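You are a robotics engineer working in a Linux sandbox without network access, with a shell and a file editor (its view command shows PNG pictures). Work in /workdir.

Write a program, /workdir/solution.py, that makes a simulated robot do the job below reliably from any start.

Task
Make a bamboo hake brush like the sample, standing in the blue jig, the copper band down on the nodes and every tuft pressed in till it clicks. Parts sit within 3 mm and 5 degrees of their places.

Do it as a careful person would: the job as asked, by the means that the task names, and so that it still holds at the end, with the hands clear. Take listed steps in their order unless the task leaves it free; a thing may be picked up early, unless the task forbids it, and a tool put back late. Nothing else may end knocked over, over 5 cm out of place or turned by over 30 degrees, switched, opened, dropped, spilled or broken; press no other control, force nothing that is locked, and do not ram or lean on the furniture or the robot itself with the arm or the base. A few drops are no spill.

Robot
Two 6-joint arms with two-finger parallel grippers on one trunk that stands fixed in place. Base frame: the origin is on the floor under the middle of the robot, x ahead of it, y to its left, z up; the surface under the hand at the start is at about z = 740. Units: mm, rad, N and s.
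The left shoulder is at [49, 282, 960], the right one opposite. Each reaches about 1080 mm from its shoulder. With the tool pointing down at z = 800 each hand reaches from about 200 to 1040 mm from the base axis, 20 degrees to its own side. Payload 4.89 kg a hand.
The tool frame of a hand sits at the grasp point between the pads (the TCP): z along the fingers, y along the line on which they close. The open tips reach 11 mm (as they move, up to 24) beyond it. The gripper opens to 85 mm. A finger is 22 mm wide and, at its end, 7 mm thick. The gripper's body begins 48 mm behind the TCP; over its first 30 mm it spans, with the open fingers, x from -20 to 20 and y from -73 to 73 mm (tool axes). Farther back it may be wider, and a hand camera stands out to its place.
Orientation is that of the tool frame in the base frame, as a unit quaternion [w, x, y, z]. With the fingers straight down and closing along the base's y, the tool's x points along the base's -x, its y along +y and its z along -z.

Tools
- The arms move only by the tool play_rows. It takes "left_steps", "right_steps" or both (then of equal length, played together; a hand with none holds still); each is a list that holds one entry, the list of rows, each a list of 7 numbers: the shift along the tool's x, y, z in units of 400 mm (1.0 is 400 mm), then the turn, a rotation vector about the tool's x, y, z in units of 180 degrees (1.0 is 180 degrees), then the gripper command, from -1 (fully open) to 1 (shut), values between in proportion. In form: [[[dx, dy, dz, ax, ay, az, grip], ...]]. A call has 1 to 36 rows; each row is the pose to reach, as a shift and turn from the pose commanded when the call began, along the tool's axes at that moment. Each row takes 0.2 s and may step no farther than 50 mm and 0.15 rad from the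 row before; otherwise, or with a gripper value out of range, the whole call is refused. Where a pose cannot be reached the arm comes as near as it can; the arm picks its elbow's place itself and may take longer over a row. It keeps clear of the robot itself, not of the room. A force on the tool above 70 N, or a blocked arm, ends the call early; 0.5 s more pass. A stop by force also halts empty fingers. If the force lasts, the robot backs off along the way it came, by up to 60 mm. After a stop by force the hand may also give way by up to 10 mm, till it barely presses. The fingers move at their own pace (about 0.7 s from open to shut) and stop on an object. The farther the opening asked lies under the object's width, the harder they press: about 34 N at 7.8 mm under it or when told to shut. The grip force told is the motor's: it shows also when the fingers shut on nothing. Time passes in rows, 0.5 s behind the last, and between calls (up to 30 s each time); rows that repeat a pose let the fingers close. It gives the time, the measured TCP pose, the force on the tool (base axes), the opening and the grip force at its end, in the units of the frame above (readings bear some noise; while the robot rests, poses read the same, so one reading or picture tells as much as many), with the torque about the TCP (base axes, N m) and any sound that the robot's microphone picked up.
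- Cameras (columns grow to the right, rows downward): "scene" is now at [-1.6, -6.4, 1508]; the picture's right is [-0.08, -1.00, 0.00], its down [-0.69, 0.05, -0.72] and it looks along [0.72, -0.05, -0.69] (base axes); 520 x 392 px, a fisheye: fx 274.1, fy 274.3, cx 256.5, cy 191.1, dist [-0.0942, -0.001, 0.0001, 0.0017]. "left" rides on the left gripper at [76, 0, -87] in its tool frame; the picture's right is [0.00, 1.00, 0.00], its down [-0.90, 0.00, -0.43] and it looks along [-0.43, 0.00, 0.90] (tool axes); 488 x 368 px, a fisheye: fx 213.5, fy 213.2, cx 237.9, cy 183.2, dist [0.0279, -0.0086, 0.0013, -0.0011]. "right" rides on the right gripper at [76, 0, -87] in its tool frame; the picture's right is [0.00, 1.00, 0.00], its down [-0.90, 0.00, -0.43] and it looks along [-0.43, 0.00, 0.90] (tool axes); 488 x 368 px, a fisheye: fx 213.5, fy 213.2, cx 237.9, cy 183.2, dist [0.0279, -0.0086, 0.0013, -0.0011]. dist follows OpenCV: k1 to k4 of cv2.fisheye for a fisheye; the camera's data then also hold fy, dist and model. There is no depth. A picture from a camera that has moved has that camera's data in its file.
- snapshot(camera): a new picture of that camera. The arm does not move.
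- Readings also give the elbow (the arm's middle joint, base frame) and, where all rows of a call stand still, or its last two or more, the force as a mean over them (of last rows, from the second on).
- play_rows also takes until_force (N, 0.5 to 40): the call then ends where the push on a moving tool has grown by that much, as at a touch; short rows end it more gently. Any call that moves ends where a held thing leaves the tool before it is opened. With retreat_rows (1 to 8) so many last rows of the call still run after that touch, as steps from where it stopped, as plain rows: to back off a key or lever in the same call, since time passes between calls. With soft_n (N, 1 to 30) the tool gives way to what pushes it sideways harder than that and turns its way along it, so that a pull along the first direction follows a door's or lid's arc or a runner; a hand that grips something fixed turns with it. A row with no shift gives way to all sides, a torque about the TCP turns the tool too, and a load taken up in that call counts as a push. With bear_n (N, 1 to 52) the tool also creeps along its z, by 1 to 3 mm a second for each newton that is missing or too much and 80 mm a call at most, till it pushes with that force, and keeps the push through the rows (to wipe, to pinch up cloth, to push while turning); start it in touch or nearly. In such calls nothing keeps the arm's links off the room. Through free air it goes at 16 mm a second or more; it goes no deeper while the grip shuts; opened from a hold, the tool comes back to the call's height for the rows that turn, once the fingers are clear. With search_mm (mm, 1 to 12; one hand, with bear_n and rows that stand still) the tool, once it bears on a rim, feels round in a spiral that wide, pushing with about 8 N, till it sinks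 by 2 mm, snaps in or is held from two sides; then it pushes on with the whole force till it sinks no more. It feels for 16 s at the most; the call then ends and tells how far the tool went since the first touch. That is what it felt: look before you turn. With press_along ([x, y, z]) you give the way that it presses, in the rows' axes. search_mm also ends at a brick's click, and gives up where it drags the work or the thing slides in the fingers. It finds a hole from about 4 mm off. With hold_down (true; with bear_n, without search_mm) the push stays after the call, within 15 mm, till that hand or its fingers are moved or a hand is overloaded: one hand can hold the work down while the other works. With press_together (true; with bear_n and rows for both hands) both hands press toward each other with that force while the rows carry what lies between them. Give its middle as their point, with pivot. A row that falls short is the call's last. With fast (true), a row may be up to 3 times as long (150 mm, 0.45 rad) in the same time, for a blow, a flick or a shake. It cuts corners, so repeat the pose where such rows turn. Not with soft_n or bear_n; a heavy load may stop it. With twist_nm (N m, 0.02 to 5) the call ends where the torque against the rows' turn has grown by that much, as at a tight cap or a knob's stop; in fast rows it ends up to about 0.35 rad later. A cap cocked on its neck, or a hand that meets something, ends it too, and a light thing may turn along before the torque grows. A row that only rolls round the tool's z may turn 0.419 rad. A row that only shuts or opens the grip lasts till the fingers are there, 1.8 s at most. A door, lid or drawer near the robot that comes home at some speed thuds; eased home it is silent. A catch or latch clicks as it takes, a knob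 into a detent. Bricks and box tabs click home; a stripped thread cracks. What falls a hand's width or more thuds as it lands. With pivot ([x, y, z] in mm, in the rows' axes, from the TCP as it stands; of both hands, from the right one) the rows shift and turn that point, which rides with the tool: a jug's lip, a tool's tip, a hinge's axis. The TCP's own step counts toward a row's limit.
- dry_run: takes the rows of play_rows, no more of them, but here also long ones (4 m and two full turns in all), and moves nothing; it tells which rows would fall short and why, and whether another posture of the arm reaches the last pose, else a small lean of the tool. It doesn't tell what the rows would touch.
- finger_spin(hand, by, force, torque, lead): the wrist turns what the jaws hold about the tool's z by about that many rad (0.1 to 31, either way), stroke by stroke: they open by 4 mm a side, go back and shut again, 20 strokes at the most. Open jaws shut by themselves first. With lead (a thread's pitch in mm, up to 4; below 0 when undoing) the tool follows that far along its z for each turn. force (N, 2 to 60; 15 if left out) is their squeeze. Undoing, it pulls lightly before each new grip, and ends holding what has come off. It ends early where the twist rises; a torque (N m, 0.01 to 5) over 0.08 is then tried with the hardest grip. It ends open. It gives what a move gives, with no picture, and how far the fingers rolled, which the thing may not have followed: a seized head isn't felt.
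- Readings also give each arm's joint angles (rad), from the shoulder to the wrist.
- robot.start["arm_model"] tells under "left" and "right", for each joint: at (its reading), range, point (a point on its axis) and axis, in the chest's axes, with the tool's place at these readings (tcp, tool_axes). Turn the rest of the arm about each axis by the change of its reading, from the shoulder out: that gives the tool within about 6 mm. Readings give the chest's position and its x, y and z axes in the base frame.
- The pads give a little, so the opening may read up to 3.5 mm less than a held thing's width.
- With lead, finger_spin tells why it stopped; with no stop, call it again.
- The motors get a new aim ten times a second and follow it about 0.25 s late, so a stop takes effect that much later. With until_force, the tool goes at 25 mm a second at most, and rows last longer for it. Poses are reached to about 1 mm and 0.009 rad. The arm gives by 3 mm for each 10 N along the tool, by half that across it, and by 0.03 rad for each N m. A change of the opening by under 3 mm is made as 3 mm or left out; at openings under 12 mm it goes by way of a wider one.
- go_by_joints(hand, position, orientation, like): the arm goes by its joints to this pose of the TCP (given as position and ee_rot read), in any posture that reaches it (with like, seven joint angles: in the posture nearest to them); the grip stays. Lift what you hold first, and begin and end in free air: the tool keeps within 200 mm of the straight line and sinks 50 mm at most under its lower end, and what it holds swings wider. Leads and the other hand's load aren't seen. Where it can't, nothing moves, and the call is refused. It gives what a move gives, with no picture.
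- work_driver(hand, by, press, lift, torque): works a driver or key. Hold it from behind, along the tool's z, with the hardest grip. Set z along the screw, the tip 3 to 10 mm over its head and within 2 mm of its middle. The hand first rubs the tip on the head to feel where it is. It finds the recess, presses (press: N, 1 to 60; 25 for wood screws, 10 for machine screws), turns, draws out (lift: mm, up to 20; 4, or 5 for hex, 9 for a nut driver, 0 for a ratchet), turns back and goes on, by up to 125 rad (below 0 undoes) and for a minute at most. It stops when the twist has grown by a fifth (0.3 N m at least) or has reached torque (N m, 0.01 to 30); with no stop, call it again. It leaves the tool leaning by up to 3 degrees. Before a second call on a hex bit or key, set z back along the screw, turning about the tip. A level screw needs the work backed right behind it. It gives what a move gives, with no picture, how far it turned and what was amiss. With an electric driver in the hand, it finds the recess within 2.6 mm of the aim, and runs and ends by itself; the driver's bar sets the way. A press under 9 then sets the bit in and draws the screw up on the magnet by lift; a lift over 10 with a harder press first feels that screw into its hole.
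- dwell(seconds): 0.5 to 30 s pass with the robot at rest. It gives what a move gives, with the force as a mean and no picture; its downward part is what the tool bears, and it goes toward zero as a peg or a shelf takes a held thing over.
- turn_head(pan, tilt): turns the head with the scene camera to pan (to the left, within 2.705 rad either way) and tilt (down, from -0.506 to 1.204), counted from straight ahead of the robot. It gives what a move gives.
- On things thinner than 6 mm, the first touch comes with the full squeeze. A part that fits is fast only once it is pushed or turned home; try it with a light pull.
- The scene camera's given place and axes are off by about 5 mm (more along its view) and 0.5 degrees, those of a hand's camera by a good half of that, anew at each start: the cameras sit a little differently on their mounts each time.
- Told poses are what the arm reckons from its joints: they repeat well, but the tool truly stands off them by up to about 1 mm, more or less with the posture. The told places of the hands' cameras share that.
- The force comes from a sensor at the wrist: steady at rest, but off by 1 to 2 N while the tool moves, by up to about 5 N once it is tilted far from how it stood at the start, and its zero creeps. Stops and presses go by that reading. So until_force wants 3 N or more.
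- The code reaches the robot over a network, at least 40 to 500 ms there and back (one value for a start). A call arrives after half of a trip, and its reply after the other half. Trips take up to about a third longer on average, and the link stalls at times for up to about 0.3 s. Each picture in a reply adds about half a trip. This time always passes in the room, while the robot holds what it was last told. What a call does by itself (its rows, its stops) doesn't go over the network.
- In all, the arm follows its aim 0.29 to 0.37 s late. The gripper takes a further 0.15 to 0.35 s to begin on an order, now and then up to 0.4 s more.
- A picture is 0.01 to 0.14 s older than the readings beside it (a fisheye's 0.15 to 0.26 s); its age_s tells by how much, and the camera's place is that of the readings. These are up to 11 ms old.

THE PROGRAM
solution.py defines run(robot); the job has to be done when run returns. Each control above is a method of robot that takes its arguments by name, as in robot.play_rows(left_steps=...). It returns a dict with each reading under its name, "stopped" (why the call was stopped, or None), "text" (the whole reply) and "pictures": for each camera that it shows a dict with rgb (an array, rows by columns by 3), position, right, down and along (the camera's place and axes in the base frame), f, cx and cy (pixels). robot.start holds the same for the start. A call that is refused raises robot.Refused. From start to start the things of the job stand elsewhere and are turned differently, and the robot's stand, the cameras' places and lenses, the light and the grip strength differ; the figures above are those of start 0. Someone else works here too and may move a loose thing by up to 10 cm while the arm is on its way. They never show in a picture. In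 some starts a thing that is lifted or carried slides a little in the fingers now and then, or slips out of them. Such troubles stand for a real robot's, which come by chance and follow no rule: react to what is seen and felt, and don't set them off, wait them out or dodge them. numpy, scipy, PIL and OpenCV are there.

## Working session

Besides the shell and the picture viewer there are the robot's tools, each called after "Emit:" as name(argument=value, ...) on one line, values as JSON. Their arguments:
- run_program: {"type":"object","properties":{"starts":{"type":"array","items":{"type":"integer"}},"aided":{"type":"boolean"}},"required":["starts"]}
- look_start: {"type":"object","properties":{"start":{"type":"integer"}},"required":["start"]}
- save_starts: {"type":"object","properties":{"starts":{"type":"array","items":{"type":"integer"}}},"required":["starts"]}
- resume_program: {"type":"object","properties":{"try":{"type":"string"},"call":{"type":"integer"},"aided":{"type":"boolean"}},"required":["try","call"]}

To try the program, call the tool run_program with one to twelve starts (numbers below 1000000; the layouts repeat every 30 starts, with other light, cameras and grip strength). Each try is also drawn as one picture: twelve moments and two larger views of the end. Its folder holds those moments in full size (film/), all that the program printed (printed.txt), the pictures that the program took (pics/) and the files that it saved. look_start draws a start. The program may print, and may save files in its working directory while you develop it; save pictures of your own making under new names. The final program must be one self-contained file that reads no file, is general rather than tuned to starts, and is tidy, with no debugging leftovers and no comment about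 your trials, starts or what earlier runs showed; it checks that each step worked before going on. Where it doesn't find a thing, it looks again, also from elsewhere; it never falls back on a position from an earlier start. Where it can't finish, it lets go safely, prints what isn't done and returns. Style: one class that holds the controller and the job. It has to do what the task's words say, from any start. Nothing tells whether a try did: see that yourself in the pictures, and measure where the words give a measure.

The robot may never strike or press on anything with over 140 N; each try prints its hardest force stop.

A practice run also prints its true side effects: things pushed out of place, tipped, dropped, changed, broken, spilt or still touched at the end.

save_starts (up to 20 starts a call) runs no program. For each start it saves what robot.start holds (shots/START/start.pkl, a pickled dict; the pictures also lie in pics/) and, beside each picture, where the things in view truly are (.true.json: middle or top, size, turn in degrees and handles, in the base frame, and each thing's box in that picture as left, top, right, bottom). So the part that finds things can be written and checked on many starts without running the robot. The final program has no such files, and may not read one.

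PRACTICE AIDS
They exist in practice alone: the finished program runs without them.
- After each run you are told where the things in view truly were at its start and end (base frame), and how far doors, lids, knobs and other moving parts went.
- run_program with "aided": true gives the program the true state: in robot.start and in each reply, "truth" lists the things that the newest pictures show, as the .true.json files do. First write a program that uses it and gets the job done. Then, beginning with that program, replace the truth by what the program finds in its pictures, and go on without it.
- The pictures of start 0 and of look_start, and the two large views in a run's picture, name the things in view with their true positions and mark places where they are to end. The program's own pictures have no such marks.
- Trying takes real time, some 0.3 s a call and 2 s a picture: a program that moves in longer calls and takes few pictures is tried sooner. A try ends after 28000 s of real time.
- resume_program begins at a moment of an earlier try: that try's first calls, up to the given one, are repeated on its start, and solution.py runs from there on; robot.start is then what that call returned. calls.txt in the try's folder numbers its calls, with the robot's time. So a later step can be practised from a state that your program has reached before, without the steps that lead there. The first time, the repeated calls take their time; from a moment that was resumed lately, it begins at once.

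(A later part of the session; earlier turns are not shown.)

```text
9 0.9s barL-15/-0/40 pipL-90/-0/29 pipL-90/-0/29 pipL-90/-0/29 pipL-90/-0/29 pipL-90/-0/29 banR-86/-0/39 tufR90/-0/30 tufR90/-0/30 tufR90/-0/30 tufR90/-0/30 tufR90/-0/30
10 1.0s barR-66/-0/40 pipL-90/-0/29 pipL-90/-0/29 pipL-90/-0/29 pipL-90/-0/29 pipL-90/-0/29 banL-157/-0/39 tufL90/-0/30 tufR90/-0/30 tufR90/-0/30 tufR90/-0/30 tufR90/-0/30
11 0.9s barL61/-0/40 pipL-90/-0/29 pipL-90/-0/29 pipL-90/-0/29 pipL-90/-0/29 pipL-90/-0/29 banL-102/-0/39 tufR90/-0/30 tufR90/-0/30 tufR90/-0/30 tufR90/-0/30 tufR90/-0/30
12 1.5s tufR-77/35/21>(-120,-140,7)-45/35 tufR-45/-30/30>(-120,-175,25)-45/60 barR24/-0/40 pipL-90/-0/29 pipL-90/-0/29 pipL-90/-0/29 pipL-90/-0/29 pipL-90/-0/29 banL-72/-0/39 tufL30/-0/30 tufL60/-0/30 tufL90/-0/30 tufR90/-0/30 tufR90/-0/30
13 0.9s barL-50/-0/40 pipL-90/-0/29 pipL-90/-0/29 pipL-90/-0/29 pipL-90/-0/29 pipL-90/-0/29 banR3/-0/39 tufR90/-0/30 tufR90/-0/30 tufR90/-0/30 tufR90/-0/30 tufR90/-0/30
14 0.9s barR-10/-0/40 pipL-90/-0/29 pipL-90/-0/29 pipL-90/-0/29 pipL-90/-0/29 pipL-90/-0/29 banR33/-0/39 tufR90/-0/30 tufR90/-0/30 tufR90/-0/30 tufR90/-0/30 tufR90/-0/30
15 0.9s barR-62/-0/40 pipL-90/-0/29 pipL-90/-0/29 pipL-90/-0/29 pipL-90/-0/29 pipL-90/-0/29 banR3/-0/39 tufR90/-0/30 tufR90/-0/30 tufR90/-0/30 tufR90/-0/30 tufR90/-0/30
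16 1.0s barR38/-0/40 pipL-90/-0/29 pipL-90/-0/29 pipL-90/-0/29 pipL-90/-0/29 pipL-90/-0/29 banL-109/-0/39 tufL90/-0/30 tufL90/-0/30 tufL90/-0/30 tufR90/-0/30 tufR90/-0/30
17 0.9s barR22/-0/40 pipR-90/-0/29 pipR-90/-0/29 pipL-90/-0/29 pipL-90/-0/29 pipL-90/-0/29 banL7/-0/39 tufR90/-0/30 tufR90/-0/30 tufR90/-0/30 tufR105/-0/30 tufR90/-0/30
18 1.6s tufR86/-0/30>(-120,-105,7)-90/-0 tufR-90/30/30>(-120,-140,25)-45/-60 barR-97/-0/40 pipL-90/-0/29 pipL-90/-0/29 pipL-90/-0/29 pipL-90/-0/29 pipL-90/-0/29 banR-37/-0/39 tufR60/-0/30 tufR90/-0/30 tufR90/-0/30 tufR90/-0/30 tufR90/-0/30
19 1.0s barL-84/35/40>(100,210,14)-135/35 barL-135/-0/40 pipL-90/-0/29 pipL-90/-0/29 pipL-90/-0/29 pipL-90/-0/29 pipL-90/-0/29 banL-90/-0/39 tufL30/-0/30 tufL90/-0/30 tufR90/-0/30 tufR90/-0/30 tufR90/-0/30
20 1.0s barL37/-0/40 pipL-90/-0/29 pipL-90/-0/29 pipL-90/-0/29 pipL-90/-0/29 pipL-90/-0/29 banR-19/-0/39 tufR90/-0/30 tufR45/-0/30 tufR90/-0/30 tufR90/-0/30 tufR90/-0/30
21 1.2s tufR45/-20/30>(-120,-70,24)45/-20 barR88/-0/40 pipR-90/-0/29 pipR-90/-0/29 pipL-90/-0/29 pipL-90/-0/29 pipL-90/-0/29 banR34/-0/39 tufR90/-0/30 tufR90/-0/30 tufR90/-0/30 tufR90/-0/30 tufR90/-0/30
22 1.0s barR1/-0/40 pipR-90/-0/29 pipR-90/-0/29 pipL-90/-0/29 pipL-90/-0/29 pipL-90/-0/29 banR-10/-0/39 tufR75/-0/30 tufR90/-0/30 tufR90/-0/30 tufR90/-0/30 tufR90/-0/30
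23 0.9s barL-40/-0/40 pipL-90/-0/29 pipL-90/-0/29 pipL-90/-0/29 pipL-90/-0/29 pipL-90/-0/29 banR-40/-0/39 tufR90/-0/30 tufR90/-0/30 tufR90/-0/30 tufR90/-0/30 tufR90/-0/30
24 0.9s barR86/-0/40 pipR-90/-0/29 pipL-90/-0/29 pipL-90/-0/29 pipL-90/-0/29 pipL-90/-0/29 banL-87/-0/39 tufL90/-0/30 tufR90/-0/30 tufR90/-0/30 tufR90/-0/30 tufR90/-0/30
25 1.3s tufR-87/-0/30>(-100,-105,7)-90/-0 tufR-90/-30/30>(-100,-140,25)-90/60 barL-87/-0/40 pipL-90/-0/29 pipL-90/-0/29 pipL-90/-0/29 pipL-90/-0/29 pipL-90/-0/29 banL-4/-0/39 tufL45/-0/30 tufL90/-0/30 tufR90/-0/30 tufR90/-0/30 tufR90/-0/30
26 4.2s tufR103/-30/30>(-100,-140,25)0/60 tufR90/-0/30>(-140,-35,24)90/-0 tufR90/-0/30>(-140,-105,24)90/-0 tufR90/-0/30>(-140,0,24)90/-0 tufR90/-0/30>(-140,35,24)90/-0 tufR90/-0/30>(-140,-70,24)90/-0 tufR90/-0/30>(-140,-35,24)90/-0 tufR90/-0/30>(-140,-70,24)90/-0 tufR90/-0/30>(-140,-35,24)90/-0 barL69/-0/40 pipL-90/-0/29 pipL-90/-0/29 pipL-90/-0/29 pipL-90/-0/29 pipL-90/-0/29 banR4/-0/39 tufR90/-0/30 tufR90/-0/30 tufR90/-0/30 tufR90/-0/30 FAIL no room to take a tuft
27 0.9s barR-90/-0/34 pipL-90/-0/29 pipL-90/-0/29 pipL-90/-0/29 pipL-90/-0/29 pipL-90/-0/29 banL-97/-0/39 tufL45/-0/30 tufR90/-0/30 tufR105/-0/30 tufR90/-0/30 tufR90/-0/30
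28 0.9s barR-14/-0/40 pipR-90/-0/29 pipL-90/-0/29 pipL-90/-0/29 pipL-90/-0/29 pipL-90/-0/29 banR-59/20/39>(60,-140,8)0/20 banR0/-0/39 tufR75/-0/30 tufR90/-0/30 tufR90/-0/30 tufR90/-0/30 tufR90/-0/30
29 0.9s barL-68/50/40>(80,210,14)-90/50 barL-90/-0/40 pipL-90/-0/29 pipL-90/-0/29 pipL-90/-0/29 pipL-90/-0/29 pipL-90/-0/29 banR-17/-0/39 tufR90/-0/30 tufR90/-0/30 tufR90/-0/30 tufR90/-0/30 tufR90/-0/30
```

```bash
cd /workdir && ls -la . src dev && cat mk.sh && cat src/a_head.py
```

```text
.:
total 120
drwxr-xr-x 10 agent agent  4096 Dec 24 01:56 .
drwxr-xr-x 22 root  root   4096 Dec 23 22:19 ..
drwxr-xr-x  2 agent agent  4096 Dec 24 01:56 __pycache__
drwxr-xr-x  2 agent agent  4096 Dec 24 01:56 dev
-rwxr-xr-x  1 agent agent   179 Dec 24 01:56 mk.sh
drwxr-xr-x  2 agent agent  4096 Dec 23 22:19 pics
-rw-r--r--  1 agent agent    49 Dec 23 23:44 rel.py
drwxr-xr-x  9 agent agent  4096 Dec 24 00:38 runs
drwxr-xr-x 32 agent agent  4096 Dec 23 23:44 shots
-rw-r--r--  1 agent agent 67103 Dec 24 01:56 solution.py
drwxr-xr-x  2 agent agent  4096 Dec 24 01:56 src
drwxr-xr-x  3 agent agent  4096 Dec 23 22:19 start0
-rw-r--r--  1 agent agent   675 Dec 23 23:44 summ.py
drwxr-xr-x  2 agent agent  4096 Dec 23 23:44 v

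dev:
total 168
drwxr-xr-x  2 agent agent  4096 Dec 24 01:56 .
drwxr-xr-x 10 agent agent  4096 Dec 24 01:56 ..
-rw-r--r--  1 agent agent  3750 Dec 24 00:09 base.py
-rw-r--r--  1 agent agent  3268 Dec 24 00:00 cal1.py
-rw-r--r--  1 agent agent  1668 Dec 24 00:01 cam.py
-rw-r--r--  1 agent agent   901 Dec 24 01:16 chk.py
-rw-r--r--  1 agent agent  1464 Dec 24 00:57 col.py
-rw-r--r--  1 agent agent   638 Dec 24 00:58 col2.py
-rw-r--r--  1 agent agent 61989 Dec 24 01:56 core.py
-rw-r--r--  1 agent agent  1279 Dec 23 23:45 e1.py
-rw-r--r--  1 agent agent  1110 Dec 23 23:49 e2.py
-rw-r--r--  1 agent agent  1833 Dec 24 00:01 e3.py
-rw-r--r--  1 agent agent  1876 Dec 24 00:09 e4.py
-rw-r--r--  1 agent agent   643 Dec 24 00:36 e5.py
-rw-r--r--  1 agent agent  3431 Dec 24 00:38 e6.py
-rw-r--r--  1 agent agent  1071 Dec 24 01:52 fitcol.py
-rw-r--r--  1 agent agent  2109 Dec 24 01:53 loose0.pkl
-rw-r--r--  1 agent agent   742 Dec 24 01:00 m1.py
-rw-r--r--  1 agent agent   292 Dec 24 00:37 m2.py
-rw-r--r--  1 agent agent   741 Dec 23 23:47 mont.py
-rw-r--r--  1 agent agent  2665 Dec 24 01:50 off.py
-rw-r--r--  1 agent agent   313 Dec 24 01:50 t1.py
-rw-r--r--  1 agent agent   722 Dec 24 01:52 t2.py
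-rw-r--r--  1 agent agent  2337 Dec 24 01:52 t3.py
-rw-r--r--  1 agent agent  1688 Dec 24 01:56 t4.py
-rw-r--r--  1 agent agent  5114 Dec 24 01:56 wrap.py

src:
total 80
drwxr-xr-x  2 agent agent  4096 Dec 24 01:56 .
drwxr-xr-x 10 agent agent  4096 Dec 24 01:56 ..
-rw-r--r--  1 agent agent  7417 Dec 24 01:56 a_head.py
-rw-r--r--  1 agent agent  5128 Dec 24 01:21 b_model.py
-rw-r--r--  1 agent agent  5680 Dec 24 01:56 c_motion.py
-rw-r--r--  1 agent agent 19339 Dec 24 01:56 d_vision.py
-rw-r--r--  1 agent agent  7501 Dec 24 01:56 e_plan.py
-rw-r--r--  1 agent agent 16924 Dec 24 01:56 f_job.py
#!/bin/sh
cd /workdir
if [ "$1" = final ]; then cat src/*.py > solution.py; else cat src/*.py dev/wrap.py > solution.py; fi
python3 -m py_compile solution.py && wc -l solution.py
"""Makes a bamboo hake brush in the jig: butt bar, five pipes, copper band, five tufts.

Lengths are in mm. Poses are 4 x 4 matrices in the board's frame: its origin lies on the parts
board under the middle of the jig, y runs along the jig's pocket and z points up. Things are
modelled as boxes and rods; the same models serve to find them in the hand cameras' pictures
and to keep the hands clear of them.
"""
import re
from collections import namedtuple
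from itertools import chain, islice, product
from types import SimpleNamespace

import cv2
import numpy as np
from numpy.linalg import inv, norm
from scipy.ndimage import map_coordinates
from scipy.spatial.transform import Rotation

DEG = np.pi / 180
UP = np.array([0.0, 0.0, 1.0])

Solid = namedtuple('Solid', 'round face pose half')
Part = namedtuple('Part', 'count half solids width depth entry hover aside')
Transfer = namedtuple('Transfer', 'hand grasp opening goal final')


def frame(shift=(0, 0, 0), turn=(0, 0, 0)):
    pose = np.eye(4)
    pose[:3, :3] = cv2.Rodrigues(np.array(turn, float))[0]
    pose[:3, 3] = shift
    return pose


def turn_of(pose):
    return Rotation.from_matrix(pose[:3, :3]).as_rotvec()


def apply(pose, points):
    return points @ pose[:3, :3].T + pose[:3, 3]


def nudged(pose, shift=(0, 0, 0), turn=(0, 0, 0)):
    """The pose shifted, and turned about its own origin, along the outer axes."""
    result = frame(turn=turn) @ pose
    result[:3, 3] = pose[:3, 3] + shift
    return result


def placed(pose, position):
    return nudged(pose, position - pose[:3, 3])


def distance(one, other):
    return norm(one[:3, 3] - other[:3, 3])


def wrapped(angle):
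    return (angle + np.pi) % (2 * np.pi) - np.pi


def turn_between(one, other):
    """The least rotation vector that takes one direction to the other."""
    axis = np.cross(one, other)
    return axis / max(norm(axis), 1e-9) * np.arctan2(norm(axis), np.dot(one, other))


def downward(heading, pitch=0.0):
    """The tool pointing down, turned about the vertical and leant about its closing line."""
    return frame(turn=heading * UP) @ frame(turn=(0, np.pi + pitch, 0))


def heading_of(tool):
    return np.arctan2(-tool[0, 1], tool[1, 1])


def box(face, centre, half):
    return Solid(False, face, frame(centre), np.array(half, float))


def rod(face, radius, low, high, y=0):
    half = np.array([radius, radius, (high - low) / 2])
    return Solid(True, face, frame((0, y, (low + high) / 2)), half)


def moved(solids, pose):
    return [solid._replace(pose=pose @ solid.pose) for solid in solids]


def thing_at(kind, pose):
    return SimpleNamespace(kind=kind, pose=pose)


SIDES = {'left': 1, 'right': -1}
SEARCH_CENTRE = (680, 0, 749)
PARKING = (430, 470, 1060)
CAMERA = np.array([76.0, 0.0, -87.0])
TIP, SHUT_TIP = 24.5, 24.2
# How wide a gap the open fingers leave on each side of a part, and how clear they keep of others.
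FITS = ((8, 4), (5, 2.5), (3.5, 1))
# Offsets along and across the fingers' pads at which to try again when a part does not go in.
PROBES = ((1.4, 0), (-1.4, 0), (0, 1.3), (0, -1.3), (2.8, 0), (-2.8, 0), (1.5, 1.5), (-1.5, -1.5),
          (1.5, -1.5), (-1.5, 1.5), (4.2, 0), (-4.2, 0))
CORNERS = np.array(list(product((-1, 1), repeat=3)))

# For each part: how many, half its size, its solids, its width in the fingers, how deep it is
# gripped, how far it goes into its seat, and how high over and how far beside the seat it waits.
ROW = 16.6 * np.arange(-2, 3)
NODE = 11.0
PARTS = {
    'bar': Part(1, np.array([12, 46, 14]),
                [box('walnut', (0, 0, 0), (12, 46, 14))]
                + [rod('hole', 7, 13, 14.05, y) for y in ROW],
                24.0, 12, 12, 12, 0),
    'pipe': Part(5, np.array([6.5, 6.5, 60]),
                 [rod('bamboo', 6.5, -60, 60), rod('bamboo', 7.8, NODE - 1, NODE + 1),
                  rod('hole', 4.5, -60.05, 60.05)],
                 12.8, 30, 24, 14, 14),
    'band': Part(1, np.array([11.5, 45, 7.5]),
                 [box('copper', (x, 0, 0), (2.25, 45, 7.5)) for x in (-9.25, 9.25)]
                 + [box('copper', (0, y, 0), (11.5, 2.25, 7.5)) for y in (-42.75, 42.75)],
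                 22.8, 13, 49, 14, 0),
    'tuft': Part(5, np.array([6.8, 6.8, 24.5]),
                 [rod('peg', 3.3, -24.5, -15.5), rod('red', 6, -15.5, -1.5),
                  rod('hair', 6.2, -1.5, 4.5), rod('hair', 7.2, 4.5, 21.5),
                  rod('hair', 6, 21.5, 24.4), rod('tip', 6, 24.4, 24.5)],
                 13.5, 24, 9, 22, 5),
    'jig': Part(0, np.array([40, 75, 13]), [box('iron', (0, 0, 0), (40, 75, 13))], 0, 0, 0, 0, 0),
}
JIG = frame((0, 0, 13))
SEATS = ([('bar', frame((0, 0, 28)))] + [('pipe', frame((0, y, 78))) for y in ROW]
         + [('band', frame((0, 0, 96.5)))] + [('tuft', frame((0, -y, 153.5))) for y in ROW])
SEAT_HEADINGS = {'bar': (-90, 90), 'pipe': (-90,), 'band': (-90, 90), 'tuft': (90,)}
BRUSH = [solid for kind, pose in SEATS for solid in moved(PARTS[kind].solids, pose)]

# The parts board with its two racks and the sample's stand.
BOARD = [box('table', (0, 0, -19), (900, 1200, 10)), box('wood', (0, 0, -4.5), (170, 450, 4.5)),
         box('wood', (-40, 244, 14), (20, 121, 14)), box('wood', (-40, -244, 8), (20, 121, 8)),
         box('wood', (120, -305, 13), (25, 65, 13))]
SAMPLE = moved(BRUSH, frame((120, -305, -10)))
SUPPORTS = (-9, 0, 16, 26, 28)
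RACK_SLOTS = ([('pipe', frame((-40, 148 + 48 * k, 64))) for k in range(5)]
              + [('tuft', frame((-40, -148 - 48 * k, 31.5))) for k in range(5)])

# Clusters of colour in log(R/G), log(G/B) and log brightness, less those of the board's wood:
# the mean, the spreads and the three correlations.
COLOURS = [
    ('wood', (0.00, 0.00, -0.02), (0.025, 0.044, 0.190), (0.39, -0.35, -0.22)),
    ('table', (-0.19, -0.20, 0.01), (0.021, 0.033, 0.158), (0.03, -0.06, -0.18)),
    ('iron', (-0.29, -0.39, -0.56), (0.040, 0.049, 0.270), (0.58, -0.12, -0.25)),
    ('walnut', (0.20, 0.19, -1.30), (0.051, 0.113, 0.244), (0.65, -0.57, -0.68)),
    ('walnut', (0.12, -0.02, -0.78), (0.061, 0.071, 0.200), (0.56, -0.23, -0.57)),
    ('copper', (0.61, 0.93, -1.01), (0.083, 0.262, 0.310), (0.88, -0.73, -0.69)),
    ('copper', (0.43, 0.39, -0.63), (0.072, 0.121, 0.249), (0.82, -0.35, -0.51)),
    ('bamboo', (0.09, 0.46, -0.60), (0.038, 0.113, 0.243), (0.66, -0.60, -0.61)),
    ('red', (0.82, -0.07, -0.80), (0.104, 0.082, 0.224), (-0.23, -0.20, -0.50)),
    ('hair', (-0.07, -0.11, -0.14), (0.037, 0.058, 0.307), (0.61, -0.64, -0.72)),
    ('hand', (-0.07, -0.10, -1.57), (0.039, 0.067, 0.315), (0.45, -0.19, -0.31)),
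]
COLOUR_OF = {**{cluster[0]: cluster[0] for cluster in COLOURS}, 'tip': 'hair'}
KEY_COLOURS = {'bar': 'walnut', 'pipe': 'bamboo', 'band': 'copper', 'tuft': 'red', 'jig': 'iron'}


class BrushMaker:
    """The controller and the job. A step that goes wrong raises RuntimeError."""

    def __init__(self, robot):
        self.robot = robot
        self.reading = robot.start
        self.hand = 'left'
        self.board = {hand: frame(SEARCH_CENTRE) for hand in SIDES}
        self.mount = {hand: np.eye(4) for hand in SIDES}
        self.aims = {hand: self.told(hand) for hand in SIDES}
        self.openings = {hand: 85.0 for hand in SIDES}
        self.wood = {}
        self.skins = {}
        self.unexplored = [box('wood', (0, 0, 0), (900, 1200, 180))]
        self.built = []
        self.loose = []
        self.held = None
        self.clicks = 0
```

```bash
cd /workdir && cat src/b_model.py src/c_motion.py
```

```text
    # ---- What stands where ----

    @staticmethod
    def solids_of(things):
        return [s for thing in things for s in moved(PARTS[thing.kind].solids, thing.pose)]

    def fixtures(self):
        return BOARD + moved(PARTS['jig'].solids, JIG) + SAMPLE + self.solids_of(self.built)

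    def others(self, thing=None):
        return self.solids_of([other for other in self.loose if other is not thing])

    @staticmethod
    def gripper(opening):
        """The hand's solids in the tool frame; the first four are the fingers."""
        tip = np.interp(opening, (24, 45, 60, 85), (TIP, 22, 19.2, 11.2))
        links = ((11, 7.5, tip - 8, tip), (11, 13, tip - 30, tip - 8),
                 (14, 22, tip - 44, tip - 30), (20, 34, -55, tip - 42))
        solids = [box('hand', (0, side * (opening + thick) / 2, (back + front) / 2),
                      (wide, thick / 2, (front - back) / 2))
                  for wide, thick, back, front in links for side in (-1, 1)]
        return solids + [box('hand', (0, 0, -63), (20, 73, 15)),
                         box('hand', (0, 0, -91), (32, 73, 13)),
                         box('hand', (69, 0, -103), (31, 20, 21)),
                         box('hand', (-44, 0, -102), (14, 21, 19)),
                         rod('hand', 45, -290, -101)]

    @staticmethod
    def skin(solids, spacing):
        """Points all over the surface of the solids."""
        clouds = []
        for solid in solids:
            ticks = [np.linspace(-1, 1, int(2 * half / spacing) + 2) for half in solid.half]
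            grid = np.stack(np.meshgrid(*ticks), -1).reshape(-1, 3)
            grid = grid[abs(grid).max(1) == 1]
            if solid.round:
                grid[:, :2] /= np.maximum(norm(grid[:, :2], axis=1), 1)[:, None]
            clouds.append(apply(solid.pose, grid * solid.half))
        return np.vstack(clouds)

    @staticmethod
    def height_map(solids, margin):
        """The solids, widened by the margin, seen from above at 1 mm a cell."""
        ring = np.array([(np.cos(a), np.sin(a), z)
                         for a in np.arange(16) * np.pi / 8 for z in (-1, 1)])
        shapes = []
        for solid in solids:
            points = apply(solid.pose, (ring if solid.round else CORNERS) * solid.half)
            outline = (points[:, None, :2] + margin * ring[::2, :2]).reshape(-1, 2) + (500, 800)
            shapes.append((points[:, 2].max(), cv2.convexHull(np.int32(np.round(outline)))))
        heights = np.full((1601, 1001), -9, np.float32)
        for top, outline in sorted(shapes, key=lambda shape: shape[0]):
            cv2.fillConvexPoly(heights, outline, float(top))
        return heights

    @staticmethod
    def height_at(heights, points):
        cells = np.clip(np.round(points[..., :2] + (500, 800)), 0, (1000, 1600)).astype(int)
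        return heights[cells[..., 1], cells[..., 0]]

    def clearance(self, heights, points):
        return (points[:, 2] - self.height_at(heights, points)).min()

    def posture(self, hand, tool):
        """Whether the arm reaches the pose, the way it then points, and points on its wrist."""
        board = self.board[hand]
        pose = board @ tool
        side = SIDES[hand]
        shoulder = np.array(self.reading['chest position']) + (60, 420 * side, 0)
        wrist = pose[:3, 3] - 242 * pose[:3, 2]
        x, y, _ = wrist - shoulder
        pan = np.arctan2(y, x) + side * np.arcsin(134 / max(np.hypot(x, y), 135))
        ahead = np.array([np.cos(pan), np.sin(pan), 0])
        across = np.cross(UP, ahead)
        link = np.cross(pose[:3, 2], across)
        joint = wrist - 100 * link / max(norm(link), 1e-6)
        reach = np.hypot((joint - shoulder) @ ahead, joint[2] - shoulder[2])
        fits = (250 < reach < 795 and norm(link) > 0.45
                and abs(wrapped(heading_of(pose) - pan)) < 145 * DEG)
        spine = np.vstack([np.linspace(wrist, joint, 3),
                           np.linspace(joint, joint + 170 * side * across, 5)])
        points = (spine[:, None] + 50 * CORNERS[::2]).reshape(-1, 3)
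        return fits, pan - turn_of(board)[2], apply(inv(board), points)

    @staticmethod
    def levelled(kind, pose):
        """The nearest pose in which the part would rest on a flat surface."""
        if kind in ('pipe', 'tuft'):
            axis = pose[:3, 2]
            if abs(axis[2]) < 0.7:
                flat = np.cross(UP, axis)
                pose = nudged(pose, turn=np.arctan2(flat @ pose[:3, 1], flat @ pose[:3, 0]) * axis)
        index = abs(pose[2, :3]).argmax()
        return nudged(pose, turn=turn_between(pose[:3, index] * np.sign(pose[2, index]), UP))

    @staticmethod
    def half_height(kind, pose):
        return abs(pose[2, :3]) @ PARTS[kind].half

    @staticmethod
    def flips_needed(kind, pose):
        """Quarter turns about the closing line that the part needs to be upright."""
        upward = abs(pose[2, 2]) if kind == 'band' else pose[2, 2]
        if upward > 0.7:
            return 0
        if kind in ('pipe', 'tuft'):
            return 1 if upward > -0.7 else 2
        return 1 if abs(pose[2, 1]) > 0.7 else 2

    # ---- Moving ----

    def told(self, hand):
        w, x, y, z = self.reading[hand + '_ee_rot']
        return frame(self.reading[hand + '_position'], Rotation.from_quat([x, y, z, w]).as_rotvec())

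    def tool(self):
        return inv(self.board[self.hand]) @ self.told(self.hand)

    def aim(self):
        return inv(self.board[self.hand]) @ self.aims[self.hand]

    def width(self):
        return self.reading[self.hand + '_grip_width']

    def force(self):
        return self.board[self.hand][:3, :3].T @ self.reading[self.hand + '_ft_force']

    def between(self, start, end, step):
        """Poses from start to end, turning the way that the wrist's range allows."""
        pans = [self.posture(self.hand, pose)[1] for pose in (start, end)]
        first, last = (pan + wrapped(heading_of(pose) - pan) for pose, pan in zip((start, end), pans))
        lean = turn_of(end @ inv(frame(turn=(last - first) * UP) @ start))
        shift = end[:3, 3] - start[:3, 3]
        count = int(max(norm(shift) / step, np.hypot(last - first, norm(lean)) / 0.13)) + 1
        return [nudged(nudged(start, part * shift, part * (last - first) * UP),
                       turn=frame(turn=(part - 1) * (last - first) * UP)[:3, :3] @ (part * lean))
                for part in np.arange(1, count + 1) / count]

    def path(self, *legs):
        """Rows' poses along legs, each a pose and the step in mm with which to get there."""
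        poses = [self.aim()]
        for pose, step in legs:
            poses += self.between(poses[-1], pose, step)
        return poses[1:]

    def play(self, poses, openings=None, touch=None):
        """Moves the hand through the poses; tells whether a touch of so many N ended the move."""
        hand = self.hand
        todo = list(zip(poses, openings or [self.openings[hand]] * len(poses)))
        while todo:
            back, rows = inv(self.aim()), [[0.0] * 7]
            for pose, opening in todo[:36]:
                turn = turn_of(back @ pose) / np.pi
                if len(rows) > 1 and norm(turn - rows[-1][3:6]) > 0.146 / np.pi:
                    break
                rows.append([*(back @ pose)[:3, 3] / 400, *turn, 1 - 2 * opening / 85])
            last, self.openings[hand] = todo[len(rows) - 2]
            todo = todo[len(rows) - 1:]
            options = {'until_force': touch} if touch else {}
            self.reading = self.robot.play_rows(
                **{hand + '_steps': [np.array(rows[1:]).tolist()]}, **options)
            self.clicks += len(re.findall(r'heard:.*(?:snap|click)', self.reading['text']))
            tool = self.tool()
            astray = norm(turn_of(tool @ inv(last))) > 1.5 * DEG
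            self.aims[hand] = self.board[hand] @ (tool if astray else placed(last, tool[:3, 3]))
            if self.held and self.width() < self.held.width - 4:
                self.held = None
                raise RuntimeError('the part slipped out of the fingers')
            if self.reading['stopped'] and touch:
                return True
            if self.reading['stopped'] or (not touch and (astray or distance(tool, last) > 6)):
                raise RuntimeError(f"the {hand} arm fell short ({self.reading['stopped']})")
        return False

    def set_opening(self, opening):
        self.play([self.aim()] * 2, [opening] * 2)

    def travel(self, goal, opening=None):
        """Goes to the pose through free air, over whatever stands in the way."""
        start, before = self.aim(), self.openings[self.hand]
        opening = before if opening is None else opening
        solids = self.gripper(self.width() if self.held else max(before, opening))
        if self.held:
            solids += moved(PARTS[self.held.kind].solids, self.held.pose)
        points = self.skin(solids, 12)
        heights = self.height_map(self.fixtures() + self.others() + self.unexplored, 9)
        line = [start] + self.between(start, goal, 12)
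        gaps = [self.clearance(heights, np.vstack([apply(pose, points),
                                                   self.posture(self.hand, pose)[2]])) - 10
                for pose in line]
        lift, rest = [], self.between(start, goal, 45)
        if min(gaps) < 0:
            level = max(pose[2, 3] - gap for pose, gap in zip(line, gaps))
            rise = max(level - start[2, 3], 0)
            over_start = nudged(start, rise * UP)
            over_goal = nudged(goal, max(level - goal[2, 3], 0) * UP)
            if rise:
                lift = self.path((nudged(start, min(rise, 26) * UP), 14), (over_start, 45))
            rest = self.between(over_start, over_goal, 45) + self.between(over_goal, goal, 35)
            rest = lift[-1:] + rest
        rest += [goal] * 2
        self.play(lift + rest, [before] * len(lift) + [opening] * len(rest))

    def park(self):
        x, y, z = PARKING
        goal = placed(downward(0), (x, y * SIDES[self.hand], z))
        if distance(self.aims[self.hand], goal) > 10:
            self.travel(inv(self.board[self.hand]) @ goal)

    def use(self, hand):
        """Makes this hand the working one, with the other out of its way."""
        if hand != self.hand:
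            self.park()
            self.hand = hand

    def hands_for(self, position):
        y = apply(self.board[self.hand], position)[1]
        return sorted(SIDES, key=lambda hand: -SIDES[hand] * y - 200 * (hand == self.hand))

    @staticmethod
    def camera_over(point, heading, share=1.0):
        """The tool pose that puts the camera at the point, or only part of the way towards it."""
        tool = downward(heading)
        return placed(tool, np.array(point) - tool[:3, :3] @ (CAMERA * (share, 1, 1)))
```

```bash
cd /workdir && cat src/d_vision.py
```

```text
    # ---- Seeing ----

    def look(self):
        """A picture from the working hand, with each pixel's chance of having each colour."""
        hand = self.hand
        shot = self.robot.snapshot(camera=hand)['pictures'][hand]
        axes = np.column_stack([shot['right'], shot['down'], shot['along']])
        image = cv2.GaussianBlur(shot['rgb'].astype(np.float32), (0, 0), 0.7)
        logs = np.log(image + 2)
        tone = np.dstack([-np.diff(logs), np.log(image.mean(-1) + 2)])
        wood = tone[(abs(tone - (0.21, 0.37, 5.0)) < (0.11, 0.11, 0.7)).all(-1)]
        if len(wood) > 4000 or hand not in self.wood:
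            self.wood[hand] = np.median(wood, 0) if len(wood) else np.array([0.2, 0.35, 5.0])
        tone = np.float32(tone - self.wood[hand])
        odds = {}
        for name, mean, spread, (ab, ac, bc) in COLOURS:
            shape = np.linalg.cholesky(np.outer(spread, spread) * [[1, ab, ac], [ab, 1, bc], [ac, bc, 1]])
            off = np.square((tone - np.float32(mean)) @ np.float32(inv(shape).T)).sum(-1)
            odds[name] = odds.get(name, 0) + (1 + off / 6) ** -4.5 / float(np.diag(shape).prod())
        total = sum(odds.values())
        return SimpleNamespace(
            hand=hand, lens=shot, image=image, light=tone[..., 2],
            chance={name: value / total for name, value in odds.items()},
            told=frame(shot['position'], Rotation.from_matrix(axes).as_rotvec()),
            gripper=moved(self.gripper(self.width()), self.told(hand)))

    def eye(self, view):
        return inv(self.board[view.hand]) @ view.told @ self.mount[view.hand]

    def fingers_in(self, view):
        return moved(view.gripper[:10], inv(self.board[view.hand]))

    @staticmethod
    def bend(lens, angle):
        return angle * np.polyval([*lens['dist'][::-1], 1], angle ** 2)

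    def project(self, view, eye, points):
        lens = view.lens
        local = (points - eye[:3, 3]) @ eye[:3, :3]
        off = np.maximum(norm(local[..., :2], axis=-1, keepdims=True), 1e-9)
        bent = self.bend(lens, np.minimum(np.arctan2(off, local[..., 2:]), 1.5))
        return local[..., :2] / off * bent * (lens['f'], lens['fy']) + (lens['cx'], lens['cy'])

    def rays(self, view, eye, pixels):
        lens = view.lens
        flat = (pixels - (lens['cx'], lens['cy'])) / (lens['f'], lens['fy'])
        bent = np.maximum(norm(flat, axis=-1, keepdims=True), 1e-9)
        table = np.linspace(0, 1.5, 300)
        angle = np.interp(bent, self.bend(lens, table), table)
        return np.concatenate([flat / bent * np.sin(angle), np.cos(angle)], -1) @ eye[:3, :3].T

    @staticmethod
    def in_picture(view, pixels):
        """Whether the pixels lie in the lens's circle and above the gripper's body."""
        height, width = view.light.shape
        inside = norm(pixels - (width / 2, height / 2), axis=-1) < 0.467 * width
        return inside & (pixels[..., 1] > 3) & (pixels[..., 1] < 0.79 * height)

    @staticmethod
    def trace(solids, origins, rays):
        """For each ray, the distance to the first solid that it meets and that solid's index."""
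        depth, index = np.full(len(rays), np.inf), np.full(len(rays), -1)
        for number, solid in enumerate(solids):
            axes = solid.pose[:3, :3].T
            start = axes @ np.atleast_2d(origins - solid.pose[:3, 3]).T
            way = axes @ rays.T + 1e-12
            middle, spread = -start / way, solid.half[:, None] / abs(way)
            if solid.round:
                square = way[0] ** 2 + way[1] ** 2
                middle[:2] = -(start[0] * way[0] + start[1] * way[1]) / square
                gap = middle[0] ** 2 - (start[0] ** 2 + start[1] ** 2 - solid.half[0] ** 2) / square
                spread[:2] = np.sign(gap) * np.sqrt(abs(gap))
            enter, leave = (middle - spread).max(0), (middle + spread).min(0)
            hit = (enter < leave) & (enter > 0) & (enter < depth)
            depth[hit], index[hit] = enter[hit], number
        return depth, index

    @staticmethod
    def towards(solids, origin, rays):
        """Those of the solids that may lie in the bundle of rays."""
        middle = rays.mean(0) / norm(rays.mean(0))
        cone = np.arccos(np.clip((rays @ middle).min(), -1, 1))
        offsets = np.array([solid.pose[:3, 3] for solid in solids]).reshape(-1, 3) - origin
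        sizes = np.array([norm(solid.half) for solid in solids])
        ranges = norm(offsets, axis=1)
        angles = np.arccos(np.clip(offsets @ middle / ranges, -1, 1))
        near = (ranges < sizes) | (angles < cone + np.arcsin(np.minimum(sizes / ranges, 1)))
        return [solid for solid, keep in zip(solids, near) if keep]

    def judge(self, kind, poses, views, around, taken=()):
        """A function that tells how well a pose near these explains the pictures.

        It gives the score, the share of the part's pixels that have the right colour, and their
        number. Pixels hidden by the solids around, or showing the taken ones, do not count.
        """
        part = PARTS[kind]
        corners = np.vstack([apply(pose, CORNERS * (part.half + 7)) for pose in poses])
        bundles = []
        for view in views:
            eye = self.eye(view)
            outline = self.project(view, eye, corners)
            low = np.maximum(outline.min(0), 0).astype(int)
            high = np.minimum(outline.max(0), view.light.shape[::-1]).astype(int)
            if (high <= low).any():
                continue
            stride = int(np.sqrt(np.prod(high - low) / 2500)) + 1
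            pixels = np.mgrid[low[0]:high[0]:stride, low[1]:high[1]:stride].reshape(2, -1).T
            pixels = pixels[self.in_picture(view, pixels)]
            if not len(pixels):
                continue
            rays, origin = self.rays(view, eye, pixels), eye[:3, 3]
            limit = self.trace(self.towards(around + self.fingers_in(view), origin, rays),
                               origin, rays)[0] + 1
            if taken:
                limit[self.trace(self.towards(taken, origin, rays), origin, rays)[1] >= 0] = 0
            at = pixels[:, 1], pixels[:, 0]
            chances = [view.chance[COLOUR_OF[s.face]][at] if s.face in COLOUR_OF
                       else np.full(len(rays), 0.5) for s in part.solids]
            bundles.append(np.column_stack([np.tile(origin, (len(rays), 1)), rays, limit,
                                            np.full(len(rays), stride ** 2), view.light[at], *chances]))
        data = np.vstack(bundles or [np.zeros((0, 9 + len(part.solids)))])
        origins, rays, (limit, area, light), chances = data[:, :3], data[:, 3:6], data[:, 6:9].T, data[:, 9:]
        holes = np.array([solid.face == 'hole' for solid in part.solids])
        plain = np.array([solid.face in COLOUR_OF for solid in part.solids])

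        def verdict(pose):
            depth, index = self.trace(moved(part.solids, pose), origins, rays)
            seen = np.flatnonzero(depth < limit)
            body, hollow = seen[plain[index[seen]]], seen[holes[index[seen]]]
            if not len(body):
                return 0.0, 0.0, 0.0
            size = area[body].sum()
            share = chances[body, index[body]] @ area[body] / size
            score = (2 * share - 0.9) * size
            if len(hollow):
                darker = light[body].mean() - light[hollow].mean()
                score += area[hollow].sum() * np.clip(2 * darker, -1, 1.5)
            return score, share, size
        return verdict

    @staticmethod
    def freedoms(kind, pose, tumbled=False):
        """Ways in which a resting part can be off, each about 1 mm at the part's ends."""
        part = PARTS[kind]
        ways = np.diag([1, 1, 1, *[1 / part.half.max()] * 3])
        if tumbled:
            return ways
        standing_rod = part.solids[0].round and abs(pose[2, 2]) > 0.7
        return ways[[0, 1] if standing_rod else [0, 1, 5]]

    @staticmethod
    def align(verdict, pose, ways, steps=(4, 2, 1, 0.5)):
        """Slides the pose along the ways as long as that explains the pictures better."""
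        best = verdict(pose)[0]
        for step in steps:
            for _ in range(6):
                before = best
                for way in step * np.vstack([ways, -ways]):
                    trial = nudged(pose, way[:3], way[3:])
                    score = verdict(trial)[0]
                    if score > best:
                        pose, best = trial, score
                if best == before:
                    break
        return pose

    @staticmethod
    def contours(solid, origin):
        """Points and directions along the solid's edges and, for a rod, its outline."""
        half, lines = solid.half, []
        if solid.round:
            angles = np.arange(40) * np.pi / 20
            circle = np.column_stack([np.cos(angles), np.sin(angles), 0 * angles])
            lines += [(circle * half + z * UP, np.cross(UP, circle)) for z in (-half[2], half[2])]
            x, y, _ = apply(inv(solid.pose), origin)
            spread = np.arccos(min(half[0] / max(np.hypot(x, y), 1e-6), 1))
            sides = np.arctan2(y, x) + np.array([-spread, spread])
            rails = [(2, half * (np.cos(a), np.sin(a), 0)) for a in sides] if spread else []
        else:
            rails = [(axis, half * corner * (np.arange(3) != axis))
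                     for axis in range(3) for corner in CORNERS if corner[axis] > 0]
        for axis, middle in rails:
            along = np.outer(np.arange(1.5 - half[axis], half[axis] - 1, 1.5), np.eye(3)[axis])
            lines.append((middle + along, np.tile(np.eye(3)[axis], (len(along), 1))))
        points, directions = map(np.vstack, zip(*lines))
        return apply(solid.pose, points), directions @ solid.pose[:3, :3].T

    def match_edges(self, view, kind, pose, around):
        """Finds the part's edges in the picture near where the pose puts them.

        Gives the edge points in the part's frame, the pixels where they are seen, the
        directions across the edges, and weights.
        """
        eye = self.eye(view)
        origin = eye[:3, 3]
        own = moved(PARTS[kind].solids, pose)
        points, directions = map(np.vstack, zip(*(self.contours(solid, origin) for solid in own)))
        pixels = self.project(view, eye, points)
        along = self.project(view, eye, points + 0.1 * directions) - pixels
        normals = along[:, ::-1] * (1, -1) / np.maximum(norm(along, axis=1), 1e-9)[:, None]
        keep = self.in_picture(view, pixels) & (norm(along, axis=1) > 0.02)

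        sides = np.array([0, -1.6, -0.5, 0.5, 1.6])[:, None, None]
        rays = self.rays(view, eye, pixels + sides * normals).reshape(-1, 3)
        scene = [solid._replace(half=solid.half - 0.02) for solid in own]
        scene += self.towards(around + self.fingers_in(view), origin, rays)
        depth, index = (result.reshape(5, -1) for result in self.trace(scene, origin, rays))
        names = sorted({solid.face for solid in scene} | {'hand'})
        faces = np.array([names.index(solid.face) for solid in scene] + [-1])[index[1:]]
        reach = norm(points - origin, axis=1)
        keep &= (depth[0] > reach - 0.5) & (faces != names.index('hand')).all(0)
        keep &= (faces[0] == faces[1]) & (faces[1] != faces[2]) & (faces[2] == faces[3])
        keep &= ~((index[2:4] >= len(own)) & (depth[2:4] < reach + 3)).any(0)
        normals[faces[1] > faces[2]] *= -1
        points, pixels, normals = points[keep], pixels[keep], normals[keep]
        pairs = np.sort(faces[1:3, keep], 0).T @ (100, 1)

        offsets = np.arange(-2.5, 2.6, 0.25)
        samples = pixels[:, None] + offsets[:, None] * normals[:, None]
        profiles = np.stack([map_coordinates(view.image[..., channel], samples.T[::-1], order=3,
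                                             prefilter=False, mode='nearest').T
                             for channel in range(3)], -1)
        slopes, weights = np.zeros(profiles.shape[:2]), np.zeros(len(points))
        for pair in np.unique(pairs):
            group = pairs == pair
            contrast = (profiles[group, 15] - profiles[group, 5]).mean(0)
            slopes[group] = np.gradient(profiles[group] @ contrast / (norm(contrast) + 1e-6), 0.25, axis=1)
            weights[group] = 1 / max(group.sum(), 25)
        peak = slopes[:, 1:-1].argmax(1) + 1
        left, top, right = (slopes[np.arange(len(peak)), peak + k] for k in (-1, 0, 1))
        found = offsets[peak] + 0.125 * (right - left) / np.maximum(2 * top - left - right, 1e-6)
        good = (top >= np.maximum(left, right)) & (top > 1.5)
        weights *= top ** 2 / (top ** 2 + 36)
        return (apply(inv(pose), points[good]), (pixels + found[:, None] * normals)[good],
                normals[good], weights[good])

    def solve(self, model, matches, spreads):
        """The parameters, expected within their spreads, that lay the edges where they are seen.

        For each view's matches, the model turns the parameters into the poses of eye and part.
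        """
        def errors(values):
            gaps = []
            for view, (points, pixels, normals, _) in matches:
                eye, pose = model(view, values)
                gaps.append(((self.project(view, eye, apply(pose, points)) - pixels) * normals).sum(1))
            return np.concatenate(gaps)

        weights = np.concatenate([match[3] for _, match in matches]) / 0.08 ** 2
        prior = np.diag(1 / np.square(spreads))
        values = np.zeros(len(spreads))
        for scale in (4, 1.5, 0.7, 0.4, 0.4):
            gaps = errors(values)
            slopes = np.array([errors(values + 0.01 * unit) - gaps for unit in np.eye(len(values))]) / 0.01
            weighted = slopes * weights / (1 + (gaps / scale) ** 2)
            values = values - np.linalg.solve(weighted @ slopes.T + prior,
                                              weighted @ gaps + prior @ values)
        return values

    def sharpen(self, kind, expected, pose, views, around, ways, spreads):
        """Fits the part's edges, starting from the pose, within the spreads of the expected one."""
        def model(view, values):
            twist = values @ ways
            return self.eye(view), nudged(expected, twist[:3], twist[3:])

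        for _ in range(2):
            matches = [(view, self.match_edges(view, kind, pose, around)) for view in views]
            pose = model(views[0], self.solve(model, matches, spreads))[1]
        return pose

    def measure(self, thing, views):
        """Updates the pose of a resting thing from close pictures; the last one is the newest."""
        kind, around = thing.kind, self.fixtures() + self.others(thing)
        ways = self.freedoms(kind, thing.pose)
        pose = self.align(self.judge(kind, [thing.pose], views, around), thing.pose, ways, (2, 1, 0.5))
        if self.judge(kind, [pose], views[-1:], around)(pose)[1] < 0.5:
            raise RuntimeError(f'the {kind} is not where it was')
        thing.pose = self.sharpen(kind, pose, pose, views, around, ways, [1.5] * len(ways))

    def guesses(self, kind, view, heights, known):
        """For each patch of the part's colour, the poses at rest in which the part would show it."""
        part, eye = PARTS[kind], self.eye(view)
        mask = np.uint8(view.chance[KEY_COLOURS[kind]] > 0.5)
        if kind != 'tuft':
            mask = cv2.morphologyEx(mask, cv2.MORPH_OPEN, np.ones((2, 2)))
        _, _, stats, centres = cv2.connectedComponentsWithStats(mask)
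        areas, centres = stats[1:, cv2.CC_STAT_AREA], centres[1:]
        order = [k for k in np.argsort(-areas) if areas[k] >= (5 if kind == 'tuft' else 40)]
        key = next(s.pose[:3, 3] for s in part.solids if s.face == KEY_COLOURS[kind]) * (0, 0, 1)
        stances = [np.eye(4)]
        if kind != 'jig':
            stances += [frame(turn=(np.pi / 2, 0, 0))]
        if kind in ('bar', 'band'):
            stances += [frame(turn=(0, np.pi / 2, 0))]
        if kind == 'bar':
            stances += [frame(turn=(0, np.pi, 0))]
        rays = self.rays(view, eye, centres[order])
        known = [solid._replace(half=solid.half + 2) for solid in known + self.fingers_in(view)]
        fresh = (self.trace(known, eye[:3, 3], rays)[1] < 0) & self.in_picture(view, centres[order])
        for ray in rays[fresh & (rays[:, 2] < -0.3)][:10]:
            for stance, support in product(stances, SUPPORTS if heights is not None else (0,)):
                level = support + self.half_height(kind, stance) + apply(stance, key)[2]
                point = eye[:3, 3] + ray * (level - eye[2, 3]) / ray[2]
                if heights is not None and not (
                        abs(self.height_at(heights, point + 8 * CORNERS) - support) < 1).any():
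                    continue
                if abs(stance[2, 2]) > 0.7:
                    span = 1 if part.solids[0].round else 180
                else:
                    span = 360 if kind in ('bar', 'tuft') else 180
                turns = [nudged(stance, turn=yaw * DEG * UP) for yaw in range(0, span, 15)]
                yield point, [placed(pose, point - apply(pose, key)) for pose in turns]

    def stands_out(self, kind, pose, views, around, taken):
        """Whether the colour ends on both sides of the part, as it does not on a large patch."""
        shifts = [(2 * PARTS[kind].half[0] + 8) * np.array([np.cos(a), np.sin(a), 0])
                  for a in np.arange(4) * np.pi / 4]
        pairs = [[nudged(pose, shift), nudged(pose, -shift)] for shift in shifts]
        verdict = self.judge(kind, sum(pairs, []), views, around, taken)
        return any(max(verdict(other)[1] for other in pair) < 0.4 for pair in pairs)

    def find(self, kind, views, hints, around, heights=None):
        """The parts of this kind that the pictures show, best first; hints are poses to try."""
        alike = [solid for solid in around if solid.face == KEY_COLOURS[kind]]
        groups = [(pose[:3, 3], [pose]) for pose in hints]
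        for view in views:
            for point, poses in self.guesses(kind, view, heights, alike):
                if not any(norm(point - other) < 6 and len(others) == len(poses)
                           and np.allclose(poses[0][2], others[0][2], atol=0.5)
                           for other, others in groups):
                    groups.append((point, poses))
        offers = []
        for _, poses in groups:
            verdict = self.judge(kind, poses, views, around, alike)
            pose = max(poses, key=lambda option: verdict(option)[0])
            if verdict(pose)[1] > 0.25:
                verdict = self.judge(kind, [pose], views, around, alike)
                pose = self.align(verdict, pose, self.freedoms(kind, pose), (4, 2, 1))
                offers.append((verdict(pose)[0], pose))
        found = []
        for score, pose in sorted(offers, key=lambda offer: -offer[0]):
            if score > 0 and all(distance(pose, other.pose) > 11 for other in found):
                taken = alike + self.solids_of(found)
                own, share, size = self.judge(kind, [pose], views, around, taken)(pose)
                if (own > 0.4 * score and share > 0.55 and size > 80
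                        and self.stands_out(kind, pose, views, around, taken)):
                    found.append(thing_at(kind, pose))
        return found
```

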